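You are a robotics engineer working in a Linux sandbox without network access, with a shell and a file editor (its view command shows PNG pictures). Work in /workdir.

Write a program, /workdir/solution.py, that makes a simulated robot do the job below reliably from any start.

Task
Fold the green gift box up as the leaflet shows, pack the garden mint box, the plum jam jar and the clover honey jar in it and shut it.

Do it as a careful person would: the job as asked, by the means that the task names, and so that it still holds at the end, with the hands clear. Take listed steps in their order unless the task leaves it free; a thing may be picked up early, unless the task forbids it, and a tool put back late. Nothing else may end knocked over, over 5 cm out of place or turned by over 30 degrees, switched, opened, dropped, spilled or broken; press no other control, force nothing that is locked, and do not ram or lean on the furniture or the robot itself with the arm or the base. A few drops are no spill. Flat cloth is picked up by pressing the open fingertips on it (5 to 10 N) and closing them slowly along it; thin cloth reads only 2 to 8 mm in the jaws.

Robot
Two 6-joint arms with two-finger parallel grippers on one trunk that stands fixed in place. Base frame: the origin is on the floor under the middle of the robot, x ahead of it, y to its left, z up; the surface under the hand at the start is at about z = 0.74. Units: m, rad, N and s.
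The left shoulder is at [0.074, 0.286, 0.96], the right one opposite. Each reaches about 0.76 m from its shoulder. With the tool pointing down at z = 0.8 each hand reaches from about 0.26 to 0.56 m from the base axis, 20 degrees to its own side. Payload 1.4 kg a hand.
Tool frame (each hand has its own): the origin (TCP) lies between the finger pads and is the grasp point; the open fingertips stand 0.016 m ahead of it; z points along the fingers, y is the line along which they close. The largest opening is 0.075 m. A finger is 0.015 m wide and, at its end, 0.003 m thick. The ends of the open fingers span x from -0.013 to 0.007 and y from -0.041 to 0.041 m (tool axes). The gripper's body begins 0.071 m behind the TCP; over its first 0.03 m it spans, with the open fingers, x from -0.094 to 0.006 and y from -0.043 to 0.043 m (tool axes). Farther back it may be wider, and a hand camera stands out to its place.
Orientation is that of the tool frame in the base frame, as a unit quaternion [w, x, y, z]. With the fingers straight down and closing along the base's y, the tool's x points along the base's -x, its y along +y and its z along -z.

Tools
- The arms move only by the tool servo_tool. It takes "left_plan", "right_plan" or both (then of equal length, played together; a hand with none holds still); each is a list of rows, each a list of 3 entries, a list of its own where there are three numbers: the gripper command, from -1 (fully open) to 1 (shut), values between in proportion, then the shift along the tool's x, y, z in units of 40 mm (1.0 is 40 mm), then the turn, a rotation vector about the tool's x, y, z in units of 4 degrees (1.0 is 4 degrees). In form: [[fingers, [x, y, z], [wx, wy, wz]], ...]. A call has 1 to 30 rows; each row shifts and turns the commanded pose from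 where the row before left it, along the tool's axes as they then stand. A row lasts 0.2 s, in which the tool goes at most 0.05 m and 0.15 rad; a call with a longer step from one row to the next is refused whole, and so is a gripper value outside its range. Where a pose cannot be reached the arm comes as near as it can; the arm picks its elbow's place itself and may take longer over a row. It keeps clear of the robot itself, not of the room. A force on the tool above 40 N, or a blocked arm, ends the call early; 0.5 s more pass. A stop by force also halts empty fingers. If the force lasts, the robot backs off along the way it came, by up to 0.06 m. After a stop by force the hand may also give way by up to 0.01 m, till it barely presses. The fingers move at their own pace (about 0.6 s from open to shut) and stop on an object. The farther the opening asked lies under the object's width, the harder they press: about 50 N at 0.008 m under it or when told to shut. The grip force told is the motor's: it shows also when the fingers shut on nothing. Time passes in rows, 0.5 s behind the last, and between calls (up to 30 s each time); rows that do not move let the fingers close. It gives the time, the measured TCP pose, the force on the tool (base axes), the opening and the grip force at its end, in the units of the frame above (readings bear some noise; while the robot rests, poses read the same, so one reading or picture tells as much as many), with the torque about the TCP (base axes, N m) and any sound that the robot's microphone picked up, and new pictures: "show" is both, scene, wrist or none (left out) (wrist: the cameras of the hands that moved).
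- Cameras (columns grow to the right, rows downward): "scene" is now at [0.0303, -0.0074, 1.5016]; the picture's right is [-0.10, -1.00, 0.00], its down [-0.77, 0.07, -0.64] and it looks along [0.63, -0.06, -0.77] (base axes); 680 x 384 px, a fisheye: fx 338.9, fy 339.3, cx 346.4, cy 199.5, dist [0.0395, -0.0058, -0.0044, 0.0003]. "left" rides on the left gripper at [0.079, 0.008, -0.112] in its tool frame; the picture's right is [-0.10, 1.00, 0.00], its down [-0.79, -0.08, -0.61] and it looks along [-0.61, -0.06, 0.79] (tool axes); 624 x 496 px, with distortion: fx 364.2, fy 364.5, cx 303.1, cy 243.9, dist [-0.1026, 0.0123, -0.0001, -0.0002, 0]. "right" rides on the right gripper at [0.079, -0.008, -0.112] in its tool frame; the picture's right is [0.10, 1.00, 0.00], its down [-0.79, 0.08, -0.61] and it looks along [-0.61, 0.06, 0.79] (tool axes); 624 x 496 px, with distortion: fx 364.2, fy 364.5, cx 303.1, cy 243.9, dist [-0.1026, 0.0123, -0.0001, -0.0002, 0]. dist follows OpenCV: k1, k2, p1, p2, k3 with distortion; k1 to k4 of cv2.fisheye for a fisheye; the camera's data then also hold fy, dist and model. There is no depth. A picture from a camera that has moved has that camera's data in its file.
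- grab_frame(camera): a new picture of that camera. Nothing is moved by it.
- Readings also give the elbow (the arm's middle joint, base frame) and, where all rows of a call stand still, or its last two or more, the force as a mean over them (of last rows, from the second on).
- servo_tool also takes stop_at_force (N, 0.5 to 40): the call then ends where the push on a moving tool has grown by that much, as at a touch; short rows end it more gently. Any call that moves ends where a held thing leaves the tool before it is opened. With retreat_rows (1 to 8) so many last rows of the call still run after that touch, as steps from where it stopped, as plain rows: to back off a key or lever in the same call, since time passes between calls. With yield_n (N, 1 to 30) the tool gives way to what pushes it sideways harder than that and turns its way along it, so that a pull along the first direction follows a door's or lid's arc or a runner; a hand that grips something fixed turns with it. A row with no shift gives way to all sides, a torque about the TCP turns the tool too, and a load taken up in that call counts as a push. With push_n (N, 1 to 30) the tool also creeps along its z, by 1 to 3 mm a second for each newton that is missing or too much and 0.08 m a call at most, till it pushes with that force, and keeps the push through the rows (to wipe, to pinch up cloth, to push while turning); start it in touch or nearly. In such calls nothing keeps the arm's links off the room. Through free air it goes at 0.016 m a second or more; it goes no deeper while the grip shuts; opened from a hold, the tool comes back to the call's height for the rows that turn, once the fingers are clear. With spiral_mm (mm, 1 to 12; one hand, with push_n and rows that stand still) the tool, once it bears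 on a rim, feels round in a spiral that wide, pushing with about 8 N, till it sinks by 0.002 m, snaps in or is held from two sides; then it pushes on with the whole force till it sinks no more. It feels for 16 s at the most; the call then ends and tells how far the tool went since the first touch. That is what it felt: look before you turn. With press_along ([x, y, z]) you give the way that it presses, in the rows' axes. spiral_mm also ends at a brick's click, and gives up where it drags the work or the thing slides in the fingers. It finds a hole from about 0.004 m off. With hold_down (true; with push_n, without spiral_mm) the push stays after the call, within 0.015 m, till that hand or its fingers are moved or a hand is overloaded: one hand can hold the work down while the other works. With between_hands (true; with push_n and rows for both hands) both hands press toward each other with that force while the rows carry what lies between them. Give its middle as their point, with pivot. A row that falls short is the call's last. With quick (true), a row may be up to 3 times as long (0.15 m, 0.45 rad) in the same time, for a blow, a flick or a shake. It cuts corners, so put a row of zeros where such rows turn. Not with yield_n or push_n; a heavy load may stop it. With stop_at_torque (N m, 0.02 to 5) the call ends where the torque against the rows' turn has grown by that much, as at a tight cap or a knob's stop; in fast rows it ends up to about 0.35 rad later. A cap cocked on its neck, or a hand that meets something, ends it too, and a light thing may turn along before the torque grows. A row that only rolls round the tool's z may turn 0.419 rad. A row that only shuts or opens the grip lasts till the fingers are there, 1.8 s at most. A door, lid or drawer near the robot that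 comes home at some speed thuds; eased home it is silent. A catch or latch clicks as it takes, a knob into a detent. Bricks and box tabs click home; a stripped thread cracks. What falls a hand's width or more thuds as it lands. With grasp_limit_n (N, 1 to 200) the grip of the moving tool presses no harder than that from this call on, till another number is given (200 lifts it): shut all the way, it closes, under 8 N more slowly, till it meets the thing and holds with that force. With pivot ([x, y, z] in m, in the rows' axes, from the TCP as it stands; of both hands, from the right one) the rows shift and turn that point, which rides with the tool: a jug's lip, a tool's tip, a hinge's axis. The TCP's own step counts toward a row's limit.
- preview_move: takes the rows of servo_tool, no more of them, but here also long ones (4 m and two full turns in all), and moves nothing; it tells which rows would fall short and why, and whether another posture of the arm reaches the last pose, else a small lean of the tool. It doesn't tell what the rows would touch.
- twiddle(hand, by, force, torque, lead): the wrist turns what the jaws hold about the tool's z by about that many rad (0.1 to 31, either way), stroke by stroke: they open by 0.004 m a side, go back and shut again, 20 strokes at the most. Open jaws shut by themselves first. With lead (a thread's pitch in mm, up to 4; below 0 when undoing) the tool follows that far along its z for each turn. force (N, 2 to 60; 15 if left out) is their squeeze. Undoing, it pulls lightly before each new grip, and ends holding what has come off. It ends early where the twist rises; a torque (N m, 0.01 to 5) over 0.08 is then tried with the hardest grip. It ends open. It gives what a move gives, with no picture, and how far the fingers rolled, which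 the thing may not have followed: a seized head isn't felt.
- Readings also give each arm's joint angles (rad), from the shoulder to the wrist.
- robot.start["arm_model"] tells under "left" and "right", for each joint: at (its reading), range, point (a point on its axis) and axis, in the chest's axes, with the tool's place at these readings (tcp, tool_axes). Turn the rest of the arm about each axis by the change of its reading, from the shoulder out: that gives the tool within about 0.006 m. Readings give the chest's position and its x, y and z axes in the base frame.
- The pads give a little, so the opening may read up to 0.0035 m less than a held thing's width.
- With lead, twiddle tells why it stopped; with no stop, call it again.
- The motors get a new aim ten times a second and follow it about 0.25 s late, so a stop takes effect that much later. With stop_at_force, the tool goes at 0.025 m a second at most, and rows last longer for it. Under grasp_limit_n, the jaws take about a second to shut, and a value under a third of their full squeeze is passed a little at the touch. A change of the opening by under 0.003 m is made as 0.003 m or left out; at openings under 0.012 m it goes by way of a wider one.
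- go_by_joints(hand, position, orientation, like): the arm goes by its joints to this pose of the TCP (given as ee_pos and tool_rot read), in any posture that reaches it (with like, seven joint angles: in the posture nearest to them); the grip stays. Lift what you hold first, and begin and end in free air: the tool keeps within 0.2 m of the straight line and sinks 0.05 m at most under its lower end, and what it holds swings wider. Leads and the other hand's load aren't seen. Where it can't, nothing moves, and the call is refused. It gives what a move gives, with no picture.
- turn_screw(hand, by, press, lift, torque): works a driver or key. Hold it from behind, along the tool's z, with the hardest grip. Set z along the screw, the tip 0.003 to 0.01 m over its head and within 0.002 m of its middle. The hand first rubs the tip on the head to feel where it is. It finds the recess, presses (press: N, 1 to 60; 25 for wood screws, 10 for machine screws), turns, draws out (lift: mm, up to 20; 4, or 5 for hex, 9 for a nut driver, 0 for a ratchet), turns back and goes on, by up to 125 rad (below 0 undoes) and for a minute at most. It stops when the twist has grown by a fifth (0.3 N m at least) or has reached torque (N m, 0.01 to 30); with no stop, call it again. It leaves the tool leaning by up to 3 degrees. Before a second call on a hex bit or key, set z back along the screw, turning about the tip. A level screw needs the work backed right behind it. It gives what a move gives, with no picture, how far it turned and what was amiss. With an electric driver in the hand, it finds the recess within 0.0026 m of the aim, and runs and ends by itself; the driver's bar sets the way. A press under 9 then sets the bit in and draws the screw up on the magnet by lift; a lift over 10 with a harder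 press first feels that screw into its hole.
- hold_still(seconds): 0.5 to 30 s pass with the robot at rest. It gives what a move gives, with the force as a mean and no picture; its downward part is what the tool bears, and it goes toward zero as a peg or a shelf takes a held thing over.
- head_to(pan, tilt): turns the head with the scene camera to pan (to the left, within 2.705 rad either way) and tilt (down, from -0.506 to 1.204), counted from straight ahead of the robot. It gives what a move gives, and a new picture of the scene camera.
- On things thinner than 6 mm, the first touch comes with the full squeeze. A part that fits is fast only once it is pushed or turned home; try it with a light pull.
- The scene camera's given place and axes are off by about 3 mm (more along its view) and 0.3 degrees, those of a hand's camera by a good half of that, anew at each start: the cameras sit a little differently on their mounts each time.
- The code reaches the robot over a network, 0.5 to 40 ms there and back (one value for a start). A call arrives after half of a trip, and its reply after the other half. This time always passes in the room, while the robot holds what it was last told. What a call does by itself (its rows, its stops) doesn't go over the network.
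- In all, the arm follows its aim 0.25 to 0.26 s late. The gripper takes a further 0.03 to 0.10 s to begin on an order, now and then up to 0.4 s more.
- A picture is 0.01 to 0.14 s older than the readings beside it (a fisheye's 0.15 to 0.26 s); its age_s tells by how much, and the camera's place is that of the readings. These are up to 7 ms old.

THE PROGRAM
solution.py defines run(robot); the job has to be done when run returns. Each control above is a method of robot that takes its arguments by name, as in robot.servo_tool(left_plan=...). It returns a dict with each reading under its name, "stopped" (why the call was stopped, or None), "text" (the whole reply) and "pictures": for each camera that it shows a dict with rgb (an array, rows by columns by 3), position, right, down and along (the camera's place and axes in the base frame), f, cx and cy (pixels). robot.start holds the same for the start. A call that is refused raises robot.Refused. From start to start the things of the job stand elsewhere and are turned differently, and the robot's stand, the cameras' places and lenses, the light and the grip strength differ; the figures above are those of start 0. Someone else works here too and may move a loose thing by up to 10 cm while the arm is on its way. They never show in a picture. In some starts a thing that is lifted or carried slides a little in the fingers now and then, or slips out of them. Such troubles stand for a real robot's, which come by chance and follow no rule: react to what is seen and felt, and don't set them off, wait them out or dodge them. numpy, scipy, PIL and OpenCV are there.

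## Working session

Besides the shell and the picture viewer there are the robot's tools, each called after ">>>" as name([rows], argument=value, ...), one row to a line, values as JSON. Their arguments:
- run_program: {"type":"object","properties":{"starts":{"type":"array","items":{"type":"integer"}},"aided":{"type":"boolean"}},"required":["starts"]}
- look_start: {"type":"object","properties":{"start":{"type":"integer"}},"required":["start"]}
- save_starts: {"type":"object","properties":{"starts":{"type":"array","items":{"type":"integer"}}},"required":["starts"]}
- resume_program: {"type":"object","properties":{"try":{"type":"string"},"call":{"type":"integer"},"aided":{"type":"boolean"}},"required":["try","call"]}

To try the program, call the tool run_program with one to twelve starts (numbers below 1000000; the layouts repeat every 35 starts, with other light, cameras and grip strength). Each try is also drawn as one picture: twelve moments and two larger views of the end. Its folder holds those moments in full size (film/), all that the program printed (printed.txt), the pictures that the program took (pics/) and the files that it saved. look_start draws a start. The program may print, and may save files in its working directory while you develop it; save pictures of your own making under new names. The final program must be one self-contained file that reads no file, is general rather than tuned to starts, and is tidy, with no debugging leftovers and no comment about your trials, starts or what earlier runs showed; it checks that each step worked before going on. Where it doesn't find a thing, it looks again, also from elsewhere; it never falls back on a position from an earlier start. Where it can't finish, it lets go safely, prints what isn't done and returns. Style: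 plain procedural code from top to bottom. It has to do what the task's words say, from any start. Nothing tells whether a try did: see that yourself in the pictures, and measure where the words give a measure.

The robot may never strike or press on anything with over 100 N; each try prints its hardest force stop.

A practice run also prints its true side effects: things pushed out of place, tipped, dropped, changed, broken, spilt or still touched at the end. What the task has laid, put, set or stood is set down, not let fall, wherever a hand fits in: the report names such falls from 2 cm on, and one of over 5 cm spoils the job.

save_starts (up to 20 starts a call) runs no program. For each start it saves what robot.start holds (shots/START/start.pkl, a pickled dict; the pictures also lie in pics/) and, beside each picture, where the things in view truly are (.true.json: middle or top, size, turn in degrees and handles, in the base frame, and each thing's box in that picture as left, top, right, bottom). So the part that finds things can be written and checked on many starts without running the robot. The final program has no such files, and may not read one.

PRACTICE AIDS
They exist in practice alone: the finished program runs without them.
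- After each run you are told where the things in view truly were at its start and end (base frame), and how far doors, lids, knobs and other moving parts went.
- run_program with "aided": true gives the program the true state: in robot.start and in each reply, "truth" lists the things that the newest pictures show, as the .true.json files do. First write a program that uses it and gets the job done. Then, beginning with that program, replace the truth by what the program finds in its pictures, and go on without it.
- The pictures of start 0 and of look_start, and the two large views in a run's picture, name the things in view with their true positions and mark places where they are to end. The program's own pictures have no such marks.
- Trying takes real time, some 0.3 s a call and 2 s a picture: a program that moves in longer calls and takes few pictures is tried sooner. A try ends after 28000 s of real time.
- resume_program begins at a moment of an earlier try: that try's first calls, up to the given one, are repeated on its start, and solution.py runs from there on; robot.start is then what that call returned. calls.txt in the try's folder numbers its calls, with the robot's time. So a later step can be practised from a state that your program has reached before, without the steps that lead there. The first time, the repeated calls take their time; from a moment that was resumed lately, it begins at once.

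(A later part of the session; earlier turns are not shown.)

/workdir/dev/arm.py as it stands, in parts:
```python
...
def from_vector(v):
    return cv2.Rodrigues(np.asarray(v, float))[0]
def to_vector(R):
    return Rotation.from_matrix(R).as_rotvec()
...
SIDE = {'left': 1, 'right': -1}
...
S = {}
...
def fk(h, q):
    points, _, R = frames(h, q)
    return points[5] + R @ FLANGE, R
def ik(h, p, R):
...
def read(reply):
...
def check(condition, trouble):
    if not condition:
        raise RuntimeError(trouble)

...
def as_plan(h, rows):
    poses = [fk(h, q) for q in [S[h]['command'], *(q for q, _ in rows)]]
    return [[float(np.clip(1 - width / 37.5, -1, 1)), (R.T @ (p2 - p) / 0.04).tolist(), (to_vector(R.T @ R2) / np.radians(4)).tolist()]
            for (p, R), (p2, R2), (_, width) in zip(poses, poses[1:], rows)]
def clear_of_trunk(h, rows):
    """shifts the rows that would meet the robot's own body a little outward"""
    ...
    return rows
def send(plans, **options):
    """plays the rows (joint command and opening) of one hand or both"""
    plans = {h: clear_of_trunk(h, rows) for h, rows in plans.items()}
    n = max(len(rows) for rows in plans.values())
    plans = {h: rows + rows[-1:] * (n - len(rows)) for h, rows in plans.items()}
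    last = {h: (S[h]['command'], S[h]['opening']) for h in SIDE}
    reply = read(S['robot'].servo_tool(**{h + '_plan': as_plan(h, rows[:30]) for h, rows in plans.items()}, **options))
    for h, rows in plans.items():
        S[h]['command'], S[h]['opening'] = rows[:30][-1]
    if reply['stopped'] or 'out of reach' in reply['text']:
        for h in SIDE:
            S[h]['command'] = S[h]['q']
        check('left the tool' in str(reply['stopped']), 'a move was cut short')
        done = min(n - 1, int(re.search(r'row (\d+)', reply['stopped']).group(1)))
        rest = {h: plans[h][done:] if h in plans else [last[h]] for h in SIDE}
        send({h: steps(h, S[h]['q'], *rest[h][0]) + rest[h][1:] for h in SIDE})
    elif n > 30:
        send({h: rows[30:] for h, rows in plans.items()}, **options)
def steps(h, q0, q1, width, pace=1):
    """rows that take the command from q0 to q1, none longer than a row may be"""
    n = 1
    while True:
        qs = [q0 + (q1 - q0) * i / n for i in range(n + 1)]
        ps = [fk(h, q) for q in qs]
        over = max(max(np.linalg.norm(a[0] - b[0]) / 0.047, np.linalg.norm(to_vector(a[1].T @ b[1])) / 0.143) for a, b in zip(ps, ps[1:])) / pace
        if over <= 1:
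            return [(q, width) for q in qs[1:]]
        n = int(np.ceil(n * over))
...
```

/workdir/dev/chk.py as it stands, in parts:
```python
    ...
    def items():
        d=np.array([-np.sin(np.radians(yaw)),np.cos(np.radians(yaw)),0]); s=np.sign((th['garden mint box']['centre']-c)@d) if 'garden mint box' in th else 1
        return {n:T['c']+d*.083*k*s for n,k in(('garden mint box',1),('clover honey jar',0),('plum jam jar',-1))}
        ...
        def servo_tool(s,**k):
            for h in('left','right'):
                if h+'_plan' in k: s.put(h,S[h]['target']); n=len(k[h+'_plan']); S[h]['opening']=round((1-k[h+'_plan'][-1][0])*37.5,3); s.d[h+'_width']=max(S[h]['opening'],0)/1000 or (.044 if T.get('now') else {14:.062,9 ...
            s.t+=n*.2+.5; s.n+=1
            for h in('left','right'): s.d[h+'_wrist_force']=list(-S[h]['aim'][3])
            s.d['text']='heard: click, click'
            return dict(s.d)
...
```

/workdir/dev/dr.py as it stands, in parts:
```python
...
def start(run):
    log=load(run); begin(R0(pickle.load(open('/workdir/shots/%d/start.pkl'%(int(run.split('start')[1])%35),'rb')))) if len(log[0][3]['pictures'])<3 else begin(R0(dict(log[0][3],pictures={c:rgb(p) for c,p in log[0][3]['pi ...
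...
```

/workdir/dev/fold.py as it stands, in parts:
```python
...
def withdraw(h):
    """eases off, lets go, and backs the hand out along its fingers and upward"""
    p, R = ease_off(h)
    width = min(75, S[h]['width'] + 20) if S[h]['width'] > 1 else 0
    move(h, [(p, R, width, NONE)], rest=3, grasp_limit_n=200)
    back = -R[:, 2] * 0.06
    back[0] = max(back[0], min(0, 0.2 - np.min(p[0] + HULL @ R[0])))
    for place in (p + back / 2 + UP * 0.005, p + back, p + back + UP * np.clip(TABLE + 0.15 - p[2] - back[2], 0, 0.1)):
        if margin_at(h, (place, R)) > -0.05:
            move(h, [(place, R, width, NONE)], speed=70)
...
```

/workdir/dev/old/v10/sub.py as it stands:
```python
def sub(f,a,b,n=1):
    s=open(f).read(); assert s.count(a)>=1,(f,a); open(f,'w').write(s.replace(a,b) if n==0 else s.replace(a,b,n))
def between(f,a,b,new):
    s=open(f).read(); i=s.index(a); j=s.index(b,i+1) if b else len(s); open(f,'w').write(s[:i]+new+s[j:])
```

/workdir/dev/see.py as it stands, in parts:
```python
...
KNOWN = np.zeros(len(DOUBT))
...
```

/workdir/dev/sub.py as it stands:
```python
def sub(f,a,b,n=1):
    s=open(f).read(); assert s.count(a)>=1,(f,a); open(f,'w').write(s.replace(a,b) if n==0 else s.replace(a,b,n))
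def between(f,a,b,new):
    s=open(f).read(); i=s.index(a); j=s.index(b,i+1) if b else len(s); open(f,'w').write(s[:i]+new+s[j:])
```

```bash
cd /workdir/dev && python3 - <<'E'
from dr import *
log=start('092_start64')
for n in (532,533,534,535,536,550,551,552,553):
    d=log[n][3]; kw=log[n][2]
    if 'right_plan' not in kw: continue
    KNOWN[:]=d['known']; read(d)
    print(n,log[n][1],d['at'],np.degrees(S['right']['q']).round(1),[(round(r[0],2),np.round(np.array(r[1])*40,1).tolist(),np.round(np.array(r[2])*4,1).tolist()) for r in kw['right_plan'][:2]],S['right']['width'],d['time_s'])
for n in (533,553): print([l for l in log[n][3]['text'].split('\n') if 'reach' in l or 'allow' in l or 'ee_pos' in l])
E
grep -h 'out of reach' ../runs/0[6-9]*/out.txt | cut -c1-190 | tail
```

```text
532 servo_tool clamp:1 [48.3 46.7 97.7 -7.6 18.3 16.2] [(1.0, [-25.8, -10.0, -15.4], [-0.9, -2.7, 2.0]), (1.0, [-6.2, -5.8, -1.6], [0.2, -0.8, 0.4])] 8.200000000000001 713.6
533 servo_tool clamp:1 [48.5 46.8 97.6 -7.4 18.3 16.2] [(0.09, [0.0, 0.0, 0.0], [0.0, 0.0, 0.0]), (0.09, [0.0, 0.0, 0.0], [0.0, 0.0, 0.0])] 34.3 715.0
535 servo_tool ease_off:3 [48.4 46.8 95.2 -3.6 18.  16.3] [(0.09, [-3.7, 0.7, -1.2], [-0.1, -0.4, 0.1]), (0.09, [0.0, 0.0, 0.0], [0.0, 0.0, 0.0])] 34.3 717.0
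536 servo_tool withdraw:4 [48.4 46.8 94.7 -2.6 18.  16.2] [(-0.45, [0.0, 0.0, 0.0], [0.0, 0.0, 0.0]), (-0.45, [0.0, 0.0, 0.0], [0.0, 0.0, 0.0])] 54.4 718.6
552 servo_tool ease_off:3 [ 41.1  40.  100.   -6.9   2.6  31.7] [(-0.57, [-38.0, -9.9, -9.2], [2.1, -3.2, 3.3]), (-0.57, [0.0, 0.0, 0.0], [0.0, 0.0, 0.0])] 60.1 740.3
553 servo_tool withdraw:4 [ 40.6  40.  100.1  -6.1   3.1  31.7] [(-1.0, [0.0, 0.0, 0.0], [0.0, 0.0, 0.0]), (-1.0, [0.0, 0.0, 0.0], [0.0, 0.0, 0.0])] 74.80000000000001 741.7
['left_ee_pos: [0.3974, 0.25, 0.8652]', 'right_ee_pos: [0.444, 0.0724, 0.7747]', "right hand out of reach, approached as far as the arm can: row 1 (row 1: the arm can't take that pose from this posture; short by 0.0 m and 0.07 rad)", "right joints allow a turn about the tool's z of: [1.745, -2.269]"]
['left_ee_pos: [0.3982, 0.2502, 0.8637]', 'right_ee_pos: [0.4614, 0.0624, 0.8181]', "right hand out of reach, approached as far as the arm can: row 1 (row 1: the arm can't take that pose from this posture; short by 0.0 m and 0.052 rad)", "right joints allow a turn about the tool's z of: [1.396, -2.618]"]
! #229 pinch:21 left hand out of reach, approached as far as the arm can: row 1 (row 1: the arm would meet the robot's body; short by 0.004 m and 0.0 rad)
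RuntimeError: Noneleft hand out of reach, approached as far as the arm can: row 1 (row 1: the arm would meet the robot's body; short by 0.004 m and 0.0 rad)
! #510 pinch:20 left hand out of reach, approached as far as the arm can: row 3 (row 3: the arm would meet the robot's body; short by 0.004 m and 0.0 rad)
! #498 pinch:20 left hand out of reach, approached as far as the arm can: row 3 (row 3: the arm would meet the robot's body; short by 0.003 m and 0.0 rad)
! #564 pinch:18 left hand out of reach, approached as far as the arm can: row 2 (row 2: the arm would meet the robot's body; short by 0.004 m and 0.0 rad)
! #829 look_closely:4 right hand out of reach, approached as far as the arm can: row 9 (row 9: the arm would meet the robot's body; short by 0.009 m and 0.105 rad)
! #863 take_to_box:4 right hand out of reach, approached as far as the arm can: row 5 (row 5: the arm would meet the robot's body; short by 0.026 m and 0.052 rad)
! #738 take_to_box:4 right hand out of reach, approached as far as the arm can: row 5 (row 5: the arm would meet the robot's body; short by 0.003 m and 0.017 rad)
! #533 clamp:1 right hand out of reach, approached as far as the arm can: row 1 (row 1: the arm can't take that pose from this posture; short by 0.0 m and 0.07 rad)
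! #553 withdraw:4 right hand out of reach, approached as far as the arm can: row 1 (row 1: the arm can't take that pose from this posture; short by 0.0 m and 0.052 rad)
```

```bash
cd /workdir/dev && python3 - <<'E'
from dr import *
log=start('092_start64')
read(log[0][3]); cmd={h:fk(h,S[h]['q']) for h in SIDE}
for n,name,kw,d in log[1:]:
    if name!='servo_tool': continue
    read(d)
    for h in SIDE:
        p,R=cmd[h]
        for r in kw.get(h+'_plan',[]): p=p+R@np.array(r[1])*0.04; R=R@from_vector(np.radians(4)*np.array(r[2]))
        cmd[h]=fk(h,S[h]['q']) if d['stopped'] else (p,R)
    if n>514 and 'right_plan' in kw:
        p,R=fk('right',S['right']['q']); print(n,d['at'],'meas-cmd',((p-cmd['right'][0])*1000).round(),np.degrees(to_vector(R@cmd['right'][1].T)).round(1),'cmd q',np.degrees(ik('right',*cmd['right'])[0]).round(), 'reach' in d['text'])
E
```

```text
515 raise_outer:22 meas-cmd [ -9.   4. -19.] [-0.1  1.8  0.6] cmd q [36. 36. 87. 23. -0. 16.] False
516 raise_outer:23 meas-cmd [  0.   0. -13.] [-0.9  1.  -0.7] cmd q [25. 29. 91. 27. -8.  8.] False
519 roll_side:6 meas-cmd [ 1. -2.  2.] [-1.4 -0.6  0.1] cmd q [ 18.  41. 109. -13. -26.  21.] False
520 roll_side:7 meas-cmd [-14.  -4. -24.] [-1.6  2.8  1.1] cmd q [ 25.  35. 107. -13. -20.  26.] False
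521 roll_side:8 meas-cmd [-2.  1.  5.] [-0.6 -1.9  0.2] cmd q [ 24.  39. 107. -11. -22.  26.] False
522 roll_side:8 meas-cmd [-3.  2.  6.] [ 0.4 -1.  -0.5] cmd q [ 24.  39. 106. -10. -22.  24.] False
523 roll_side:10 meas-cmd [ 6.  8. 19.] [ 3.8 -1.3  0.2] cmd q [ 44.  43. 102.  -9.   0.  30.] False
530 roll_side:16 meas-cmd [ 7. -5. 14.] [ 0.9 -1.2 -1.4] cmd q [51. 50. 95. -7. 19. 16.] False
532 clamp:1 meas-cmd [ -6.  -7. -25.] [-2.5  2.4 -1.1] cmd q [48. 44. 98. -9. 17. 15.] False
533 clamp:1 meas-cmd [ -8.  -6. -26.] [-2.7  2.5 -0.9] cmd q [48. 44. 98. -9. 17. 15.] True
535 ease_off:3 meas-cmd [ -8.  -6. -25.] [-3.9  3.9 -0.8] cmd q [48. 44. 98. -9. 17. 15.] False
536 withdraw:4 meas-cmd [ -8.  -7. -24.] [-4.4  4.2 -0.8] cmd q [48. 44. 98. -9. 17. 15.] False
537 withdraw:9 meas-cmd [ 8.  8. -7.] [-2.2  2.4 -0.3] cmd q [ 50.  35. 105.  -7.  19.  17.] False
539 withdraw:9 meas-cmd [ 8. 11. -1.] [-2.2  2.3 -0.4] cmd q [ 51.  30. 111.  -7.  20.  18.] False
540 withdraw:9 meas-cmd [  2.   5. -16.] [-3.8  3.1 -1.6] cmd q [ 50.  20. 103.   9.  18.  16.] False
541 stand_by:2 meas-cmd [ 3.  3. 10.] [-2.8  1.  -2.2] cmd q [ 24.  49.  56.  61. -34. -63.] False
544 roll_side:6 meas-cmd [ -2.  -1. -19.] [-4.8  5.3  0.4] cmd q [ 35.  28. 110. -15. -12.  33.] False
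545 roll_side:7 meas-cmd [ 2. -0. 11.] [-2.4  2.4 -0.4] cmd q [ 36.  38. 111. -23. -11.  34.] False
546 roll_side:8 meas-cmd [ 5. -2. 11.] [-2.6  2.3 -2.4] cmd q [ 36.  40. 114. -26. -13.  32.] False
547 roll_side:8 meas-cmd [-8. -0.  1.] [-3.3  3.1  0.4] cmd q [ 35.  40. 109. -26. -11.  34.] False
548 roll_side:8 meas-cmd [ -3.  -2. -26.] [-4.8  5.2 -1.7] cmd q [ 35.  34. 111. -26. -13.  32.] False
549 roll_side:10 meas-cmd [ 19. -17.  -2.] [-1.3  1.8 -5.6] cmd q [ 43.  39. 105. -16.  -1.  29.] False
552 ease_off:3 meas-cmd [ -7.  -8. -28.] [-4.7  4.6 -1.5] cmd q [ 41.  37. 103. -13.   1.  31.] False
553 withdraw:4 meas-cmd [ -6. -15. -31.] [-5.5  5.1 -2.3] cmd q [ 41.  37. 103. -13.   1.  31.] True
561 ease_off:3 meas-cmd [  3.  -2. -14.] [-5.3  4.8 -1.9] cmd q [ 41.  37. 103. -13.   1.  31.] False
562 withdraw:4 meas-cmd [  3.  -3. -14.] [-5.5  5.  -1.9] cmd q [ 41.  37. 103. -13.   1.  31.] False
563 withdraw:9 meas-cmd [11.  8. -4.] [-4.6  3.9 -1.7] cmd q [ 40.  28. 110. -11.   1.  31.] False
564 withdraw:9 meas-cmd [11. 12.  1.] [-4.1  3.8 -0.7] cmd q [ 40.  22. 116. -11.   2.  32.] False
565 withdraw:9 meas-cmd [ 10.   7. -14.] [-5.4  5.5 -3. ] cmd q [ 40.  17. 112.  -4.  -0.  30.] False
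566 stand_by:2 meas-cmd [ 6.  8. 11.] [-4.8  3.1 -2.4] cmd q [ 24.  48.  58.  57. -36. -65.] False
```

```bash
cd /workdir/dev && python3 - <<'E'
from sub import *
between('arm.py','def send(plans','def steps(','''def send(plans, again=True, **options):
    """plays the rows (joint command and opening) of one hand or both"""
    plans = {h: clear_of_trunk(h, rows) for h, rows in plans.items()}
    n = max(len(rows) for rows in plans.values())
    plans = {h: rows + rows[-1:] * (n - len(rows)) for h, rows in plans.items()}
    last = {h: (S[h]['command'], S[h]['opening']) for h in SIDE}
    reply = read(S['robot'].servo_tool(**{h + '_plan': as_plan(h, rows[:30]) for h, rows in plans.items()}, **options))
    for h, rows in plans.items():
        S[h]['command'], S[h]['opening'] = rows[:30][-1]
    if reply['stopped']:
        for h in SIDE:
            S[h]['command'] = S[h]['q']
        check('left the tool' in reply['stopped'], 'a move was cut short')
        done = min(n - 1, int(re.search(r'row (\\d+)', reply['stopped']).group(1)))
        rest = {h: plans[h][done:] if h in plans else [last[h]] for h in SIDE}
        send({h: steps(h, S[h]['q'], *rest[h][0]) + rest[h][1:] for h in SIDE})
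    elif 'out of reach' in reply['text']:
        for h in plans:
            if h + ' hand out of reach' in reply['text']:
                S[h]['command'] = S[h]['q']
                read(S['robot'].go_by_joints(hand=h, position=reply[h + '_ee_pos'], orientation=reply[h + '_tool_rot'], like=reply[h + '_joint angles']))
        check(again, 'a place is out of reach')
        send({h: steps(h, S[h]['command'], *rows[:30][-1]) + rows[min(n, 30) - 1:] for h, rows in plans.items()}, False, **options)
    elif n > 30:
        send({h: rows[30:] for h, rows in plans.items()}, **options)
''')
sub('fold.py',"    back = -R[:, 2] * 0.06\n","    back = -R[:, 2] * (0.06 if R[2, 2] < -0.5 else 0.1)\n")
E
W=140 ./lk 092_start68 222 245 '.' | head -20; ./mk right fears 092_start64
```

```text
 m #222 pinch:24 l [120.3 84 1.1] err [2 -2 -1] F [4 2 19] w 59.8 9.0
 m #223 pinch:27 l [105.8 82.8 21] err [3 -3 -8] F [1 -1 25] w 50.0 6.7
 m #224 pinch:28 l [115 84.6 16.5] err [2 -1 -5] F [1 -4 22] w 50.0 6.9
 m #225 pinch:29 l [119.7 87.9 22.3] err [5 2 -1] F [2 -1 12] w 66.0 0.1
 m #226 pinch:30 l [122.9 86.5 84.9] err [2 1 4] F [-0 1 -0] w 66.6 0.1
L #228 pinch:14 380 170 -87 err -1 -3 0 70/0,85/0 rbe 24(22) | ri=24 rbe=22 li=26 lw=19
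 m #229 pinch:19 l [122.9 86.8 12.2] err [-0 1 -1] F [1 0 1] w 66.6 0.1
 m #229 pinch:20 settled l [122.9 86.8 12.2] err [-0 1 -1] F [1 0 1] w 66.6 0.1
 m #230 pinch:21 l [122.3 85 2.6] err [-1 -1 0] F [-1 1 10] w 66.3 0.0
 m #231 pinch:22 l [121.4 84.5 1.7] err [-2 -2 -1] F [-1 -0 12] w 66.3 0.1
 m #232 pinch:22 l [121 84.1 0.3] err [-2 -2 -2] F [-2 -0 21] w 66.3 0.1
 m #232 pinch:22 bear 24 l [121 84.1 0.3] err [-2 -2 -2] F [-2 -0 21] w 66.3 0.1
 m #233 pinch:24 l [118.6 85.8 0.7] err [2 -0 -2] F [3 1 19] w 52.4 7.6
! #234 pinch:27 STOP stopped in row 22 (left hand): the force on the tool passed its limit at 40 N (the readings are from after the
Trying again, as a move was cut short
 m #236 persist:11 r [638 -77 219.5] err [1 -2 -1] F [-0 -1 1] w 74.8 0.0
 m #237 ease_off:3 l [96.4 91 8.8] err [-0 0 -0] F [1 -2 4] w 5.8 12.1
 m #238 withdraw:4 l [101.1 91.1 15.6] err [4 0 7] F [0 -1 3] w 25.5 0.0
 m #239 withdraw:9 l [74 81.9 26.4] err [-0 -3 -6] F [1 2 -2] w 25.8 0.3
 m #240 withdraw:9 l [49.4 76 40.8] err [-2 -4 -6] F [0 3 -1] w 25.8 0.1
resume 092_start64 452
```

>>> resume_program(try="092_start64", call=452, aided=true)

```text
start 64: the program ran to its end; ended at 759 s after 118 calls; force stops 0; side effects: none; picture: runs/093_start64/film.png
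truly, at the start (base frame, m): green gift box middle [0.492, 0.094, 0.741], turned -66.0 degrees; garden mint box middle [0.549, -0.234, 0.758], turned -75.0 degrees; green gift box inside top [0.496, 0.096, 0.743], turned -66.0 degrees; plum jam jar middle [0.388, -0.277, 0.764], turned -75.0 degrees; clover honey jar middle [0.469, -0.255, 0.764], turned -75.0 degrees; preserves tray middle [0.47, -0.255, 0.745], turned -75.0 degrees; green gift box front wall middle [0.409, 0.058, 0.741], turned to 0.0 degrees (shut 90.0, open 0.0); green gift box left front ear middle [0.362, 0.17, 0.741], turned to -0.0 degrees (shut 90.0, open 0.0); green gift box right front ear middle [0.459, -0.052, 0.741], turned to -0.0 degrees (shut 90.0, open 0.0); green gift box right inner wall middle [0.572, -0.088, 0.741], turned to 0.0 degrees (shut 90.0, open 0.0); green gift box right wall top middle [0.558, -0.057, 0.741], turned to 0.0 degrees (shut 90.0, open 0.0); green gift box left outer wall middle [0.44, 0.213, 0.741], turned to -0.0 degrees (shut 90.0, open 0.0); green gift box right outer wall middle [0.544, -0.025, 0.741], turned to -0.0 degrees (shut 90.0, open 0.0); green gift box left wall top middle [0.426, 0.245, 0.741], turned to 0.0 degrees (shut 90.0, open 0.0); green gift box left inner wall middle [0.413, 0.277, 0.741], turned to 0.0 degrees (shut 90.0, open 0.0); green gift box back wall middle [0.575, 0.131, 0.741], turned to -0.0 degrees (shut 90.0, open 0.0)
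truly, at the end (base frame, m): green gift box middle [0.371, 0.146, 0.741], turned -64.0 degrees; garden mint box middle [0.55, -0.254, 0.758], turned -75.0 degrees; green gift box inside top [0.375, 0.148, 0.743], turned -64.0 degrees; plum jam jar middle [0.39, -0.296, 0.764], turned -75.0 degrees; clover honey jar middle [0.47, -0.275, 0.764], turned -75.0 degrees; green gift box right lid wing middle [0.47, 0.071, 0.863], turned to -1.3 degrees (shut 90.0, open 0.0); green gift box left lid wing middle [0.372, 0.269, 0.863], turned to 5.9 degrees (shut 90.0, open 0.0); green gift box left inner wall middle [0.286, 0.323, 0.755], turned to 25.7 degrees (shut 90.0, open 0.0); green gift box right wall top middle [0.412, 0.06, 0.804], turned to 90.7 degrees (shut 90.0, open 0.0); green gift box left wall top middle [0.3, 0.295, 0.742], turned to -0.3 degrees (shut 90.0, open 0.0); green gift box right outer wall middle [0.414, 0.057, 0.773], turned to 89.6 degrees (shut 90.0, open 0.0); green gift box right inner wall middle [0.411, 0.063, 0.773], turned to 88.7 degrees (shut 90.0, open 0.0); green gift box left back ear middle [0.359, 0.247, 0.771], turned to 86.3 degrees (shut 90.0, open 0.0); green gift box left outer wall middle [0.315, 0.263, 0.742], turned to 0.4 degrees (shut 90.0, open 0.0); green gift box right front ear middle [0.382, 0.046, 0.773], turned to 89.5 degrees (shut 90.0, open 0.0); green gift box left front ear middle [0.299, 0.218, 0.773], turned to 87.7 degrees (shut 90.0, open 0.0)
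truly, parts that move: green gift box front wall turns from 90 (shut) to 0 (open) degrees: 0 at the start, 0 to 152.8 on the way, 88.1 at the end; green gift box left front ear turns from 90 (shut) to 0 (open) degrees: -0 at the start, -50.7 to 155.4 on the way, 87.7 at the end; green gift box right front ear turns from 90 (shut) to 0 (open) degrees: -0 at the start, -50.7 to 155.4 on the way, 89.5 at the end; green gift box right inner wall turns from 90 (shut) to 0 (open) degrees: 0 at the start, 0 to 140.5 on the way, 88.7 at the end; green gift box right wall top turns from 90 (shut) to 0 (open) degrees: 0 at the start, -1.4 to 90.7 on the way, 90.7 at the end; green gift box left outer wall turns from 90 (shut) to 0 (open) degrees: -0 at the start, -0 to 0.8 on the way, 0.4 at the end; green gift box right outer wall turns from 90 (shut) to 0 (open) degrees: -0 at the start, -0 to 90.4 on the way, 89.6 at the end; green gift box left wall top turns from 90 (shut) to 0 (open) degrees: 0 at the start, -0.5 to 0.2 on the way, -0.3 at the end
```

```bash
cd /workdir/dev; N=5 ./sm 093; python3 - <<'E'
from dr import *
log=start('093_start64')
for n,name,kw,d in log:
    if name=='go_by_joints' or 'out of reach' in d['text']:
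        for e in log[n-1:n+3]:
            if 'right_joint angles' in e[3]: read(e[3]); print(e[0],e[1],e[3]['at'],np.degrees(S['right']['q']).round(1),e[3]['time_s'])
        break
E
```

```text
== 093_start64
1 ! #86 clamp:1 right hand out of reach, approached as far as the arm can: row 1 (row 1: the arm can't take that pose from this posture; short by 0.0 m 

85 servo_tool clamp:1 [48.  46.8 97.6 -7.9 16.7 14.5] 716.9
86 servo_tool clamp:1 [48.2 46.8 97.5 -7.8 16.7 14.5] 718.3
87 go_by_joints clamp:1 [48.2 46.8 97.5 -7.8 16.7 14.5] 719.0
88 servo_tool clamp:1 [48.1 45.4 98.9 -8.3 15.5 14.4] 719.9
```

```bash
cd /workdir/dev && ./mk tidy && mkdir -p old/v11 && cp arm.py vis.py see.py table.py fold.py items.py lid.py main.py old/v11/
```

```text
(no output)
```

>>> run_program(starts=[37,38,43,45,48,49], aided=true)

```text
start 37: the program ran to its end; ended at 1373 s after 1194 calls; force stops 0; side effects: none; picture: runs/094_start37/film.png
truly, at the start (base frame, m): green gift box middle [0.393, 0.149, 0.741], turned -61.0 degrees; garden mint box middle [0.421, -0.332, 0.758], turned 177.0 degrees; green gift box inside top [0.397, 0.151, 0.743], turned -61.0 degrees; plum jam jar middle [0.43, -0.166, 0.764], turned 177.0 degrees; clover honey jar middle [0.425, -0.249, 0.764], turned 177.0 degrees; green gift box front wall middle [0.314, 0.105, 0.741], turned to 0.0 degrees (shut 90.0, open 0.0); preserves tray middle [0.425, -0.251, 0.745], turned 177.0 degrees; green gift box right front ear middle [0.374, 0.0, 0.741], turned to -0.0 degrees (shut 90.0, open 0.0); green gift box right outer wall middle [0.456, 0.035, 0.741], turned to -0.0 degrees (shut 90.0, open 0.0); green gift box left front ear middle [0.256, 0.212, 0.741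], turned to -0.0 degrees (shut 90.0, open 0.0); green gift box right wall top middle [0.473, 0.005, 0.741], turned to 0.0 degrees (shut 90.0, open 0.0); green gift box left outer wall middle [0.33, 0.263, 0.741], turned to -0.0 degrees (shut 90.0, open 0.0); green gift box back wall middle [0.473, 0.193, 0.741], turned to -0.0 degrees (shut 90.0, open 0.0); green gift box right inner wall middle [0.49, -0.025, 0.741], turned to 0.0 degrees (shut 90.0, open 0.0); green gift box right back ear middle [0.53, 0.086, 0.741], turned to 0.0 degrees (shut 90.0, open 0.0); green gift box left wall top middle [0.313, 0.293, 0.741], turned to 0.0 degrees (shut 90.0, open 0.0)
truly, at the end (base frame, m): green gift box middle [0.425, 0.192, 0.741], turned -82.0 degrees; garden mint box middle [0.435, 0.152, 0.756], turned -172.0 degrees; clover honey jar middle [0.408, 0.231, 0.762], turned -180.0 degrees; green gift box left wall top middle [0.412, 0.287, 0.805], turned to 88.8 degrees (shut 90.0, open 0.0); green gift box left outer wall middle [0.412, 0.29, 0.773], turned to 89.6 degrees (shut 90.0, open 0.0); green gift box left lid wing middle [0.414, 0.279, 0.779], turned to 89.1 degrees (shut 90.0, open 0.0); preserves tray middle [0.415, -0.254, 0.745], turned 175.0 degrees; green gift box lid middle [0.425, 0.192, 0.802], turned to 91.1 degrees (shut 90.0, open 0.0); green gift box front wall middle [0.366, 0.184, 0.773], turned to 89.2 degrees (shut 90.0, open 0.0); green gift box tuck flap middle [0.369, 0.185, 0.772], turned to 88.5 degrees (shut 90.0, open 0.0); green gift box right wall top middle [0.438, 0.098, 0.805], turned to 86.9 degrees (shut 90.0, open 0.0); green gift box right outer wall middle [0.438, 0.095, 0.773], turned to 89.6 degrees (shut 90.0,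 open 0.0)
truly, parts that move: green gift box front wall turns from 90 (shut) to 0 (open) degrees: 0 at the start, 0 to 147.5 on the way, 89.2 at the end; green gift box right front ear turns from 90 (shut) to 0 (open) degrees: -0 at the start, -29.3 to 154.4 on the way, 89.5 at the end; green gift box right outer wall turns from 90 (shut) to 0 (open) degrees: -0 at the start, -1.8 to 90.4 on the way, 89.6 at the end; green gift box left front ear turns from 90 (shut) to 0 (open) degrees: -0 at the start, -29.3 to 154.5 on the way, 89.5 at the end; green gift box right wall top turns from 90 (shut) to 0 (open) degrees: 0 at the start, -5.7 to 89.6 on the way, 86.9 at the end; green gift box left outer wall turns from 90 (shut) to 0 (open) degrees: -0 at the start, -0 to 90.5 on the way, 89.6 at the end; green gift box back wall turns from 90 (shut) to 0 (open) degrees: -0 at the start, -0.2 to 91.2 on the way, 91.2 at the end; green gift box right inner wall turns from 90 (shut) to 0 (open) degrees: 0 at the start, 0 to 139.5 on the way, 92.4 at the end

start 38: the program ran to its end; ended at 1242 s after 1019 calls; force stops 0; side effects: none; picture: runs/094_start38/film.png
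truly, at the start (base frame, m): green gift box middle [0.369, 0.101, 0.741], turned -59.0 degrees; garden mint box middle [0.377, -0.301, 0.758], turned 63.0 degrees; green gift box inside top [0.373, 0.103, 0.743], turned -59.0 degrees; plum jam jar middle [0.524, -0.377, 0.764], turned 63.0 degrees; clover honey jar middle [0.451, -0.339, 0.764], turned 63.0 degrees; green gift box front wall middle [0.292, 0.055, 0.741], turned to 0.0 degrees (shut 90.0, open 0.0); green gift box right front ear middle [0.354, -0.049, 0.741], turned to -0.0 degrees (shut 90.0, open 0.0); green gift box left front ear middle [0.231, 0.16, 0.741], turned to -0.0 degrees (shut 90.0, open 0.0); green gift box right outer wall middle [0.436, -0.011, 0.741], turned to -0.0 degrees (shut 90.0, open 0.0); green gift box left outer wall middle [0.303, 0.213, 0.741], turned to -0.0 degrees (shut 90.0, open 0.0); green gift box right wall top middle [0.453, -0.041, 0.741], turned to 0.0 degrees (shut 90.0, open 0.0); green gift box back wall middle [0.448, 0.147, 0.741], turned to -0.0 degrees (shut 90.0, open 0.0); green gift box left wall top middle [0.286, 0.243, 0.741], turned to 0.0 degrees (shut 90.0, open 0.0); green gift box right inner wall middle [0.471, -0.07, 0.741], turned to 0.0 degrees (shut 90.0, open 0.0); green gift box right back ear middle [0.508, 0.042, 0.741], turned to 0.0 degrees (shut 90.0, open 0.0); green gift box left inner wall middle [0.268, 0.273, 0.741], turned to 0.0 degrees (shut 90.0, open 0.0)
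truly, at the end (base frame, m): green gift box middle [0.425, 0.175, 0.741], turned -86.0 degrees; garden mint box middle [0.43, 0.135, 0.756], turned 3.0 degrees; clover honey jar middle [0.411, 0.213, 0.762], turned 72.0 degrees; green gift box left wall top middle [0.419, 0.27, 0.805], turned to 86.7 degrees (shut 90.0, open 0.0); preserves tray middle [0.449, -0.338, 0.745], turned 63.0 degrees; green gift box left outer wall middle [0.418, 0.273, 0.773], turned to 89.6 degrees (shut 90.0, open 0.0); green gift box left lid wing middle [0.42, 0.262, 0.779], turned to 89.1 degrees (shut 90.0, open 0.0); green gift box left inner wall middle [0.419, 0.266, 0.774], turned to 92.7 degrees (shut 90.0, open 0.0); green gift box lid middle [0.426, 0.175, 0.802], turned to 91.1 degrees (shut 90.0, open 0.0); green gift box front wall middle [0.366, 0.171, 0.773], turned to 89.2 degrees (shut 90.0, open 0.0); green gift box tuck flap middle [0.369, 0.171, 0.772], turned to 88.5 degrees (shut 90.0, open 0.0); green gift box right wall top middle [0.432, 0.08, 0.805], turned to 86.6 degrees (shut 90.0, open 0.0)
truly, parts that move: green gift box front wall turns from 90 (shut) to 0 (open) degrees: 0 at the start, 0 to 142.8 on the way, 89.2 at the end; green gift box right front ear turns from 90 (shut) to 0 (open) degrees: -0 at the start, -17.4 to 156.9 on the way, 89.5 at the end; green gift box left front ear turns from 90 (shut) to 0 (open) degrees: -0 at the start, -17.4 to 154.5 on the way, 89.5 at the end; green gift box right outer wall turns from 90 (shut) to 0 (open) degrees: -0 at the start, -0 to 90.6 on the way, 89.6 at the end; green gift box left outer wall turns from 90 (shut) to 0 (open) degrees: -0 at the start, -2.4 to 90.5 on the way, 89.6 at the end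; green gift box right wall top turns from 90 (shut) to 0 (open) degrees: 0 at the start, -1 to 90.1 on the way, 86.6 at the end; green gift box back wall turns from 90 (shut) to 0 (open) degrees: -0 at the start, -0.2 to 91.2 on the way, 91.2 at the end; green gift box left wall top turns from 90 (shut) to 0 (open) degrees: 0 at the start, -6 to 89.6 on the way, 86.7 at the end

start 43: the program ran to its end; ended at 1314 s after 1119 calls; force stops 0; side effects: none; picture: runs/094_start43/film.png
truly, at the start (base frame, m): green gift box middle [0.39, 0.111, 0.741], turned -69.0 degrees; garden mint box middle [0.49, -0.223, 0.758], turned 80.0 degrees; green gift box inside top [0.394, 0.113, 0.743], turned -69.0 degrees; plum jam jar middle [0.653, -0.253, 0.764], turned 80.0 degrees; clover honey jar middle [0.571, -0.238, 0.764], turned 80.0 degrees; green gift box front wall middle [0.306, 0.078, 0.741], turned to 0.0 degrees (shut 90.0, open 0.0); green gift box left front ear middle [0.263, 0.192, 0.741], turned to -0.0 degrees (shut 90.0, open 0.0); green gift box right front ear middle [0.351, -0.034, 0.741], turned to -0.0 degrees (shut 90.0, open 0.0); green gift box left outer wall middle [0.343, 0.232, 0.741], turned to -0.0 degrees (shut 90.0, open 0.0); green gift box right outer wall middle [0.438, -0.01, 0.741], turned to -0.0 degrees (shut 90.0, open 0.0); green gift box left wall top middle [0.33, 0.265, 0.741], turned to 0.0 degrees (shut 90.0, open 0.0); green gift box right wall top middle [0.45, -0.042, 0.741], turned to 0.0 degrees (shut 90.0, open 0.0); green gift box back wall middle [0.475, 0.145, 0.741], turned to -0.0 degrees (shut 90.0, open 0.0); green gift box left inner wall middle [0.317, 0.297, 0.741], turned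 to 0.0 degrees (shut 90.0, open 0.0); green gift box left back ear middle [0.429, 0.257, 0.741], turned to 0.0 degrees (shut 90.0, open 0.0); green gift box right inner wall middle [0.463, -0.074, 0.741], turned to 0.0 degrees (shut 90.0, open 0.0)
truly, at the end (base frame, m): green gift box middle [0.406, 0.167, 0.741], turned -89.0 degrees; garden mint box middle [0.41, 0.127, 0.756], turned 1.0 degrees; clover honey jar middle [0.387, 0.206, 0.762], turned 76.0 degrees; green gift box left wall top middle [0.404, 0.262, 0.805], turned to 87.9 degrees (shut 90.0, open 0.0); green gift box left outer wall middle [0.404, 0.266, 0.773], turned to 89.6 degrees (shut 90.0, open 0.0); green gift box left inner wall middle [0.404, 0.259, 0.774], turned to 91.5 degrees (shut 90.0, open 0.0); green gift box left lid wing middle [0.405, 0.251, 0.779], turned to 98.3 degrees (shut 90.0, open 0.0); green gift box lid middle [0.407, 0.167, 0.802], turned to 91.2 degrees (shut 90.0, open 0.0); green gift box front wall middle [0.347, 0.166, 0.773], turned to 89.2 degrees (shut 90.0, open 0.0); green gift box tuck flap middle [0.35, 0.166, 0.772], turned to 88.4 degrees (shut 90.0, open 0.0); preserves tray middle [0.57, -0.238, 0.745], turned 78.0 degrees; green gift box right wall top middle [0.409, 0.072, 0.805], turned to 85.7 degrees (shut 90.0, open 0.0); green gift box right inner wall middle [0.409, 0.076, 0.774], turned to 93.6 degrees (shut 90.0, open 0.0); green gift box right front ear middle [0.376, 0.071, 0.772], turned to 89.5 degrees (shut 90.0, open 0.0)
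truly, parts that move: green gift box front wall turns from 90 (shut) to 0 (open) degrees: 0 at the start, 0 to 149.6 on the way, 89.2 at the end; green gift box left front ear turns from 90 (shut) to 0 (open) degrees: -0 at the start, -39 to 154.8 on the way, 89.5 at the end; green gift box right front ear turns from 90 (shut) to 0 (open) degrees: -0 at the start, -39 to 155.6 on the way, 89.5 at the end; green gift box left outer wall turns from 90 (shut) to 0 (open) degrees: -0 at the start, -0 to 90.5 on the way, 89.6 at the end; green gift box right outer wall turns from 90 (shut) to 0 (open) degrees: -0 at the start, -0 to 90.4 on the way, 89.6 at the end; green gift box left wall top turns from 90 (shut) to 0 (open) degrees: 0 at the start, -1.3 to 90.4 on the way, 87.9 at the end; green gift box right wall top turns from 90 (shut) to 0 (open) degrees: 0 at the start, -1.3 to 88.6 on the way, 85.7 at the end; green gift box back wall turns from 90 (shut) to 0 (open) degrees: -0 at the start, -0.1 to 91.2 on the way, 91.1 at the end

start 45: the program ran to its end; ended at 1266 s after 1017 calls; force stops 0; side effects: none; picture: runs/094_start45/film.png
truly, at the start (base frame, m): green gift box middle [0.368, 0.242, 0.741], turned -123.0 degrees; garden mint box middle [0.388, -0.236, 0.758], turned 134.0 degrees; green gift box inside top [0.372, 0.239, 0.743], turned -123.0 degrees; plum jam jar middle [0.508, -0.121, 0.764], turned 134.0 degrees; clover honey jar middle [0.448, -0.178, 0.764], turned 134.0 degrees; green gift box right outer wall middle [0.298, 0.132, 0.741], turned to -0.0 degrees (shut 90.0, open 0.0); green gift box right wall top middle [0.28, 0.103, 0.741], turned to 0.0 degrees (shut 90.0, open 0.0); green gift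 box right inner wall middle [0.261, 0.074, 0.741], turned to 0.0 degrees (shut 90.0, open 0.0); green gift box right back ear middle [0.378, 0.091, 0.741], turned to 0.0 degrees (shut 90.0, open 0.0); green gift box right front ear middle [0.228, 0.188, 0.741], turned to -0.0 degrees (shut 90.0, open 0.0); green gift box back wall middle [0.445, 0.193, 0.741], turned to -0.0 degrees (shut 90.0, open 0.0); green gift box front wall middle [0.292, 0.29, 0.741], turned to 0.0 degrees (shut 90.0, open 0.0); green gift box right lid wing middle [0.461, 0.052, 0.741], turned to 0.0 degrees (shut 90.0, open 0.0); green gift box lid middle [0.52, 0.145, 0.741], turned to -0.0 degrees (shut 90.0, open 0.0); green gift box left outer wall middle [0.438, 0.351, 0.741], turned to -0.0 degrees (shut 90.0, open 0.0); green gift box left back ear middle [0.509, 0.296, 0.741], turned to 0.0 degrees (shut 90.0, open 0.0)
truly, at the end (base frame, m): green gift box middle [0.42, 0.167, 0.741], turned -85.0 degrees; garden mint box middle [0.436, 0.131, 0.756], turned -174.0 degrees; clover honey jar middle [0.402, 0.207, 0.762], turned 137.0 degrees; green gift box left wall top middle [0.412, 0.262, 0.805], turned to 87.0 degrees (shut 90.0, open 0.0); green gift box left outer wall middle [0.411, 0.265, 0.773], turned to 89.6 degrees (shut 90.0, open 0.0); green gift box left lid wing middle [0.413, 0.254, 0.779], turned to 89.1 degrees (shut 90.0, open 0.0); green gift box left inner wall middle [0.412, 0.258, 0.774], turned to 92.3 degrees (shut 90.0, open 0.0); green gift box lid middle [0.42, 0.167, 0.802], turned to 91.1 degrees (shut 90.0, open 0.0); green gift box front wall middle [0.361, 0.162, 0.773], turned to 89.2 degrees (shut 90.0, open 0.0); green gift box tuck flap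 middle [0.364, 0.162, 0.772], turned to 88.5 degrees (shut 90.0, open 0.0); preserves tray middle [0.44, -0.187, 0.745], turned 134.0 degrees; green gift box right wall top middle [0.428, 0.072, 0.805], turned to 86.5 degrees (shut 90.0, open 0.0); green gift box right inner wall middle [0.428, 0.076, 0.774], turned to 92.9 degrees (shut 90.0, open 0.0)
truly, parts that move: green gift box right outer wall turns from 90 (shut) to 0 (open) degrees: -0 at the start, -0 to 90.4 on the way, 89.6 at the end; green gift box right wall top turns from 90 (shut) to 0 (open) degrees: 0 at the start, -0.9 to 89.7 on the way, 86.5 at the end; green gift box right inner wall turns from 90 (shut) to 0 (open) degrees: 0 at the start, 0 to 140.8 on the way, 92.9 at the end; green gift box right back ear turns from 90 (shut) to 0 (open) degrees: 0 at the start, 0 to 149.3 on the way, 89.5 at the end; green gift box right front ear turns from 90 (shut) to 0 (open) degrees: -0 at the start, -29.3 to 155.4 on the way, 89.5 at the end; green gift box back wall turns from 90 (shut) to 0 (open) degrees: -0 at the start, -0.1 to 91.2 on the way, 91.2 at the end; green gift box front wall turns from 90 (shut) to 0 (open) degrees: 0 at the start, 0 to 147.3 on the way, 89.2 at the end; green gift box right lid wing turns from 90 (shut) to 0 (open) degrees: 0 at the start, -3.6 to 172 on the way, 102.6 at the end

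start 48: the program ran to its end; ended at 1263 s after 1128 calls; force stops 0; side effects: none; picture: runs/094_start48/film.png
truly, at the start (base frame, m): green gift box middle [0.395, 0.108, 0.741], turned -126.0 degrees; garden mint box middle [0.561, -0.23, 0.758], turned -21.0 degrees; green gift box inside top [0.398, 0.105, 0.743], turned -126.0 degrees; plum jam jar middle [0.502, -0.385, 0.764], turned -21.0 degrees; clover honey jar middle [0.532, -0.308, 0.764], turned -21.0 degrees; green gift box right front ear middle [0.252, 0.062, 0.741], turned to -0.0 degrees (shut 90.0, open 0.0); green gift box front wall middle [0.322, 0.161, 0.741], turned to 0.0 degrees (shut 90.0, open 0.0); green gift box right outer wall middle [0.319, 0.002, 0.741], turned to -0.0 degrees (shut 90.0, open 0.0); green gift box right wall top middle [0.299, -0.026, 0.741], turned to 0.0 degrees (shut 90.0, open 0.0); green gift box right inner wall middle [0.279, -0.054, 0.741], turned to 0.0 degrees (shut 90.0, open 0.0); green gift box right back ear middle [0.397, -0.043, 0.741], turned to 0.0 degrees (shut 90.0, open 0.0); green gift box back wall middle [0.469, 0.055, 0.741], turned to -0.0 degrees (shut 90.0, open 0.0); green gift box left front ear middle [0.394, 0.258, 0.741], turned to -0.0 degrees (shut 90.0, open 0.0); green gift box left outer wall middle [0.471, 0.213, 0.741], turned to -0.0 degrees (shut 90.0, open 0.0); green gift box right lid wing middle [0.477, -0.087, 0.741], turned to 0.0 degrees (shut 90.0, open 0.0); green gift box left wall top middle [0.492, 0.241, 0.741], turned to 0.0 degrees (shut 90.0, open 0.0)
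truly, at the end (base frame, m): green gift box middle [0.414, 0.169, 0.741], turned -88.0 degrees; garden mint box middle [0.416, 0.128, 0.756], turned 1.0 degrees; clover honey jar middle [0.397, 0.206, 0.762], turned -14.0 degrees; green gift box left wall top middle [0.41, 0.264, 0.805], turned to 87.3 degrees (shut 90.0, open 0.0); green gift box left outer wall middle [0.41, 0.267, 0.773], turned to 89.6 degrees (shut 90.0, open 0.0); green gift box left inner wall middle [0.41, 0.26, 0.774], turned to 92.1 degrees (shut 90.0, open 0.0); green gift box left lid wing middle [0.411, 0.252, 0.779], turned to 98.4 degrees (shut 90.0, open 0.0); preserves tray middle [0.528, -0.31, 0.745], turned -20.0 degrees; green gift box lid middle [0.415, 0.169, 0.802], turned to 91.3 degrees (shut 90.0, open 0.0); green gift box front wall middle [0.355, 0.166, 0.773], turned to 89.4 degrees (shut 90.0, open 0.0); green gift box tuck flap middle [0.358, 0.166, 0.772], turned to 88.3 degrees (shut 90.0, open 0.0); green gift box right wall top middle [0.418, 0.074, 0.805], turned to 87.7 degrees (shut 90.0, open 0.0); green gift box right inner wall middle [0.418, 0.078, 0.774], turned to 91.7 degrees (shut 90.0, open 0.0); green gift box right outer wall middle [0.418, 0.07, 0.773], turned to 89.6 degrees (shut 90.0, open 0.0)
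truly, parts that move: green gift box right front ear turns from 90 (shut) to 0 (open) degrees: -0 at the start, -31.4 to 156 on the way, 89.5 at the end; green gift box front wall turns from 90 (shut) to 0 (open) degrees: 0 at the start, 0 to 147.8 on the way, 89.4 at the end; green gift box right outer wall turns from 90 (shut) to 0 (open) degrees: -0 at the start, -0 to 90.4 on the way, 89.6 at the end; green gift box right wall top turns from 90 (shut) to 0 (open) degrees: 0 at the start, -0.5 to 89.8 on the way, 87.7 at the end; green gift box right inner wall turns from 90 (shut) to 0 (open) degrees: 0 at the start, 0 to 139.4 on the way, 91.7 at the end; green gift box right back ear turns from 90 (shut) to 0 (open) degrees: 0 at the start, 0 to 149.3 on the way, 89.5 at the end; green gift box back wall turns from 90 (shut) to 0 (open) degrees: -0 at the start, -0.1 to 91.2 on the way, 91 at the end; green gift box left front ear turns from 90 (shut) to 0 (open) degrees: -0 at the start, -31.4 to 154.7 on the way, 89.5 at the end

start 49: the program ran to its end; ended at 1033 s after 859 calls; force stops 0; side effects: gift tea is still touched; picture: runs/094_start49/film.png
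truly, at the start (base frame, m): green gift box middle [0.443, 0.171, 0.741], turned -108.0 degrees; garden mint box middle [0.589, -0.325, 0.758], turned 176.0 degrees; plum jam jar middle [0.6, -0.16, 0.764], turned 176.0 degrees; clover honey jar middle [0.594, -0.243, 0.764], turned 176.0 degrees; green gift box right front ear middle [0.32, 0.084, 0.741], turned to -0.0 degrees (shut 90.0, open 0.0); green gift box right wall top middle [0.391, 0.015, 0.741], turned to 0.0 degrees (shut 90.0, open 0.0); green gift box right outer wall middle [0.402, 0.048, 0.741], turned to -0.0 degrees (shut 90.0, open 0.0); green gift box right inner wall middle [0.381, -0.018, 0.741], turned to 0.0 degrees (shut 90.0, open 0.0); green gift box front wall middle [0.357, 0.199, 0.741], turned to 0.0 degrees (shut 90.0, open 0.0); green gift box right back ear middle [0.49, 0.028, 0.741], turned to 0.0 degrees (shut 90.0, open 0.0); green gift box back wall middle [0.529, 0.143, 0.741], turned to -0.0 degrees (shut 90.0, open 0.0); green gift box left front ear middle [0.395, 0.314, 0.741], turned to -0.0 degrees (shut 90.0, open 0.0); green gift box left outer wall middle [0.483, 0.295, 0.741], turned to -0.0 degrees (shut 90.0, open 0.0); green gift box right lid wing middle [0.579, 0.01, 0.741], turned to 0.0 degrees (shut 90.0, open 0.0); green gift box left wall top middle [0.494, 0.328, 0.741], turned to 0.0 degrees (shut 90.0, open 0.0); green gift box lid middle [0.613, 0.116, 0.741], turned to -0.0 degrees (shut 90.0, open 0.0)
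truly, at the end (base frame, m): green gift box middle [0.391, 0.121, 0.741], turned -82.0 degrees; garden mint box middle [0.602, -0.298, 0.758], turned 176.0 degrees; green gift box inside top [0.395, 0.122, 0.743], turned -82.0 degrees; plum jam jar middle [0.6, -0.16, 0.764], turned 176.0 degrees; clover honey jar middle [0.594, -0.243, 0.764], turned 176.0 degrees; preserves tray middle [0.594, -0.245, 0.745], turned 176.0 degrees; green gift box left lid wing middle [0.437, 0.239, 0.863], turned to -1.3 degrees (shut 90.0, open 0.0); green gift box right lid wing middle [0.468, 0.021, 0.863], turned to -1.2 degrees (shut 90.0, open 0.0); green gift box left wall top middle [0.378, 0.215, 0.805], turned to 89.6 degrees (shut 90.0, open 0.0); green gift box right wall top middle [0.404, 0.027, 0.805], turned to 87.8 degrees (shut 90.0, open 0.0); green gift box right inner wall middle [0.404, 0.031, 0.774], turned to 91.5 degrees (shut 90.0, open 0.0); green gift box left front ear middle [0.345, 0.211, 0.772], turned to 89.5 degrees (shut 90.0, open 0.0); green gift box left inner wall middle [0.378, 0.212, 0.774], turned to 89.7 degrees (shut 90.0, open 0.0); green gift box left back ear middle [0.41, 0.22, 0.772], turned to 89.5 degrees (shut 90.0, open 0.0); green gift box tuck flap middle [0.456, 0.13, 0.947], turned to -1.2 degrees (shut 90.0, open 0.0); green gift box lid middle [0.452, 0.13, 0.862], turned to -1.2 degrees (shut 90.0, open 0.0)
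truly, parts that move: green gift box right front ear turns from 90 (shut) to 0 (open) degrees: -0 at the start, -74.1 to 158.8 on the way, 89.5 at the end; green gift box right wall top turns from 90 (shut) to 0 (open) degrees: 0 at the start, -1 to 89.9 on the way, 87.8 at the end; green gift box right outer wall turns from 90 (shut) to 0 (open) degrees: -0 at the start, -0 to 90.4 on the way, 89.6 at the end; green gift box right inner wall turns from 90 (shut) to 0 (open) degrees: 0 at the start, 0 to 139.8 on the way, 91.5 at the end; green gift box front wall turns from 90 (shut) to 0 (open) degrees: 0 at the start, 0 to 159.8 on the way, 89.2 at the end; green gift box right back ear turns from 90 (shut) to 0 (open) degrees: 0 at the start, 0 to 149.4 on the way, 89.5 at the end; green gift box back wall turns from 90 (shut) to 0 (open) degrees: -0 at the start, -0.1 to 91.2 on the way, 89.2 at the end; green gift box left front ear turns from 90 (shut) to 0 (open) degrees: -0 at the start, -74.1 to 154.4 on the way, 89.5 at the end
RuntimeError: something is in the way at the clover honey jar
```

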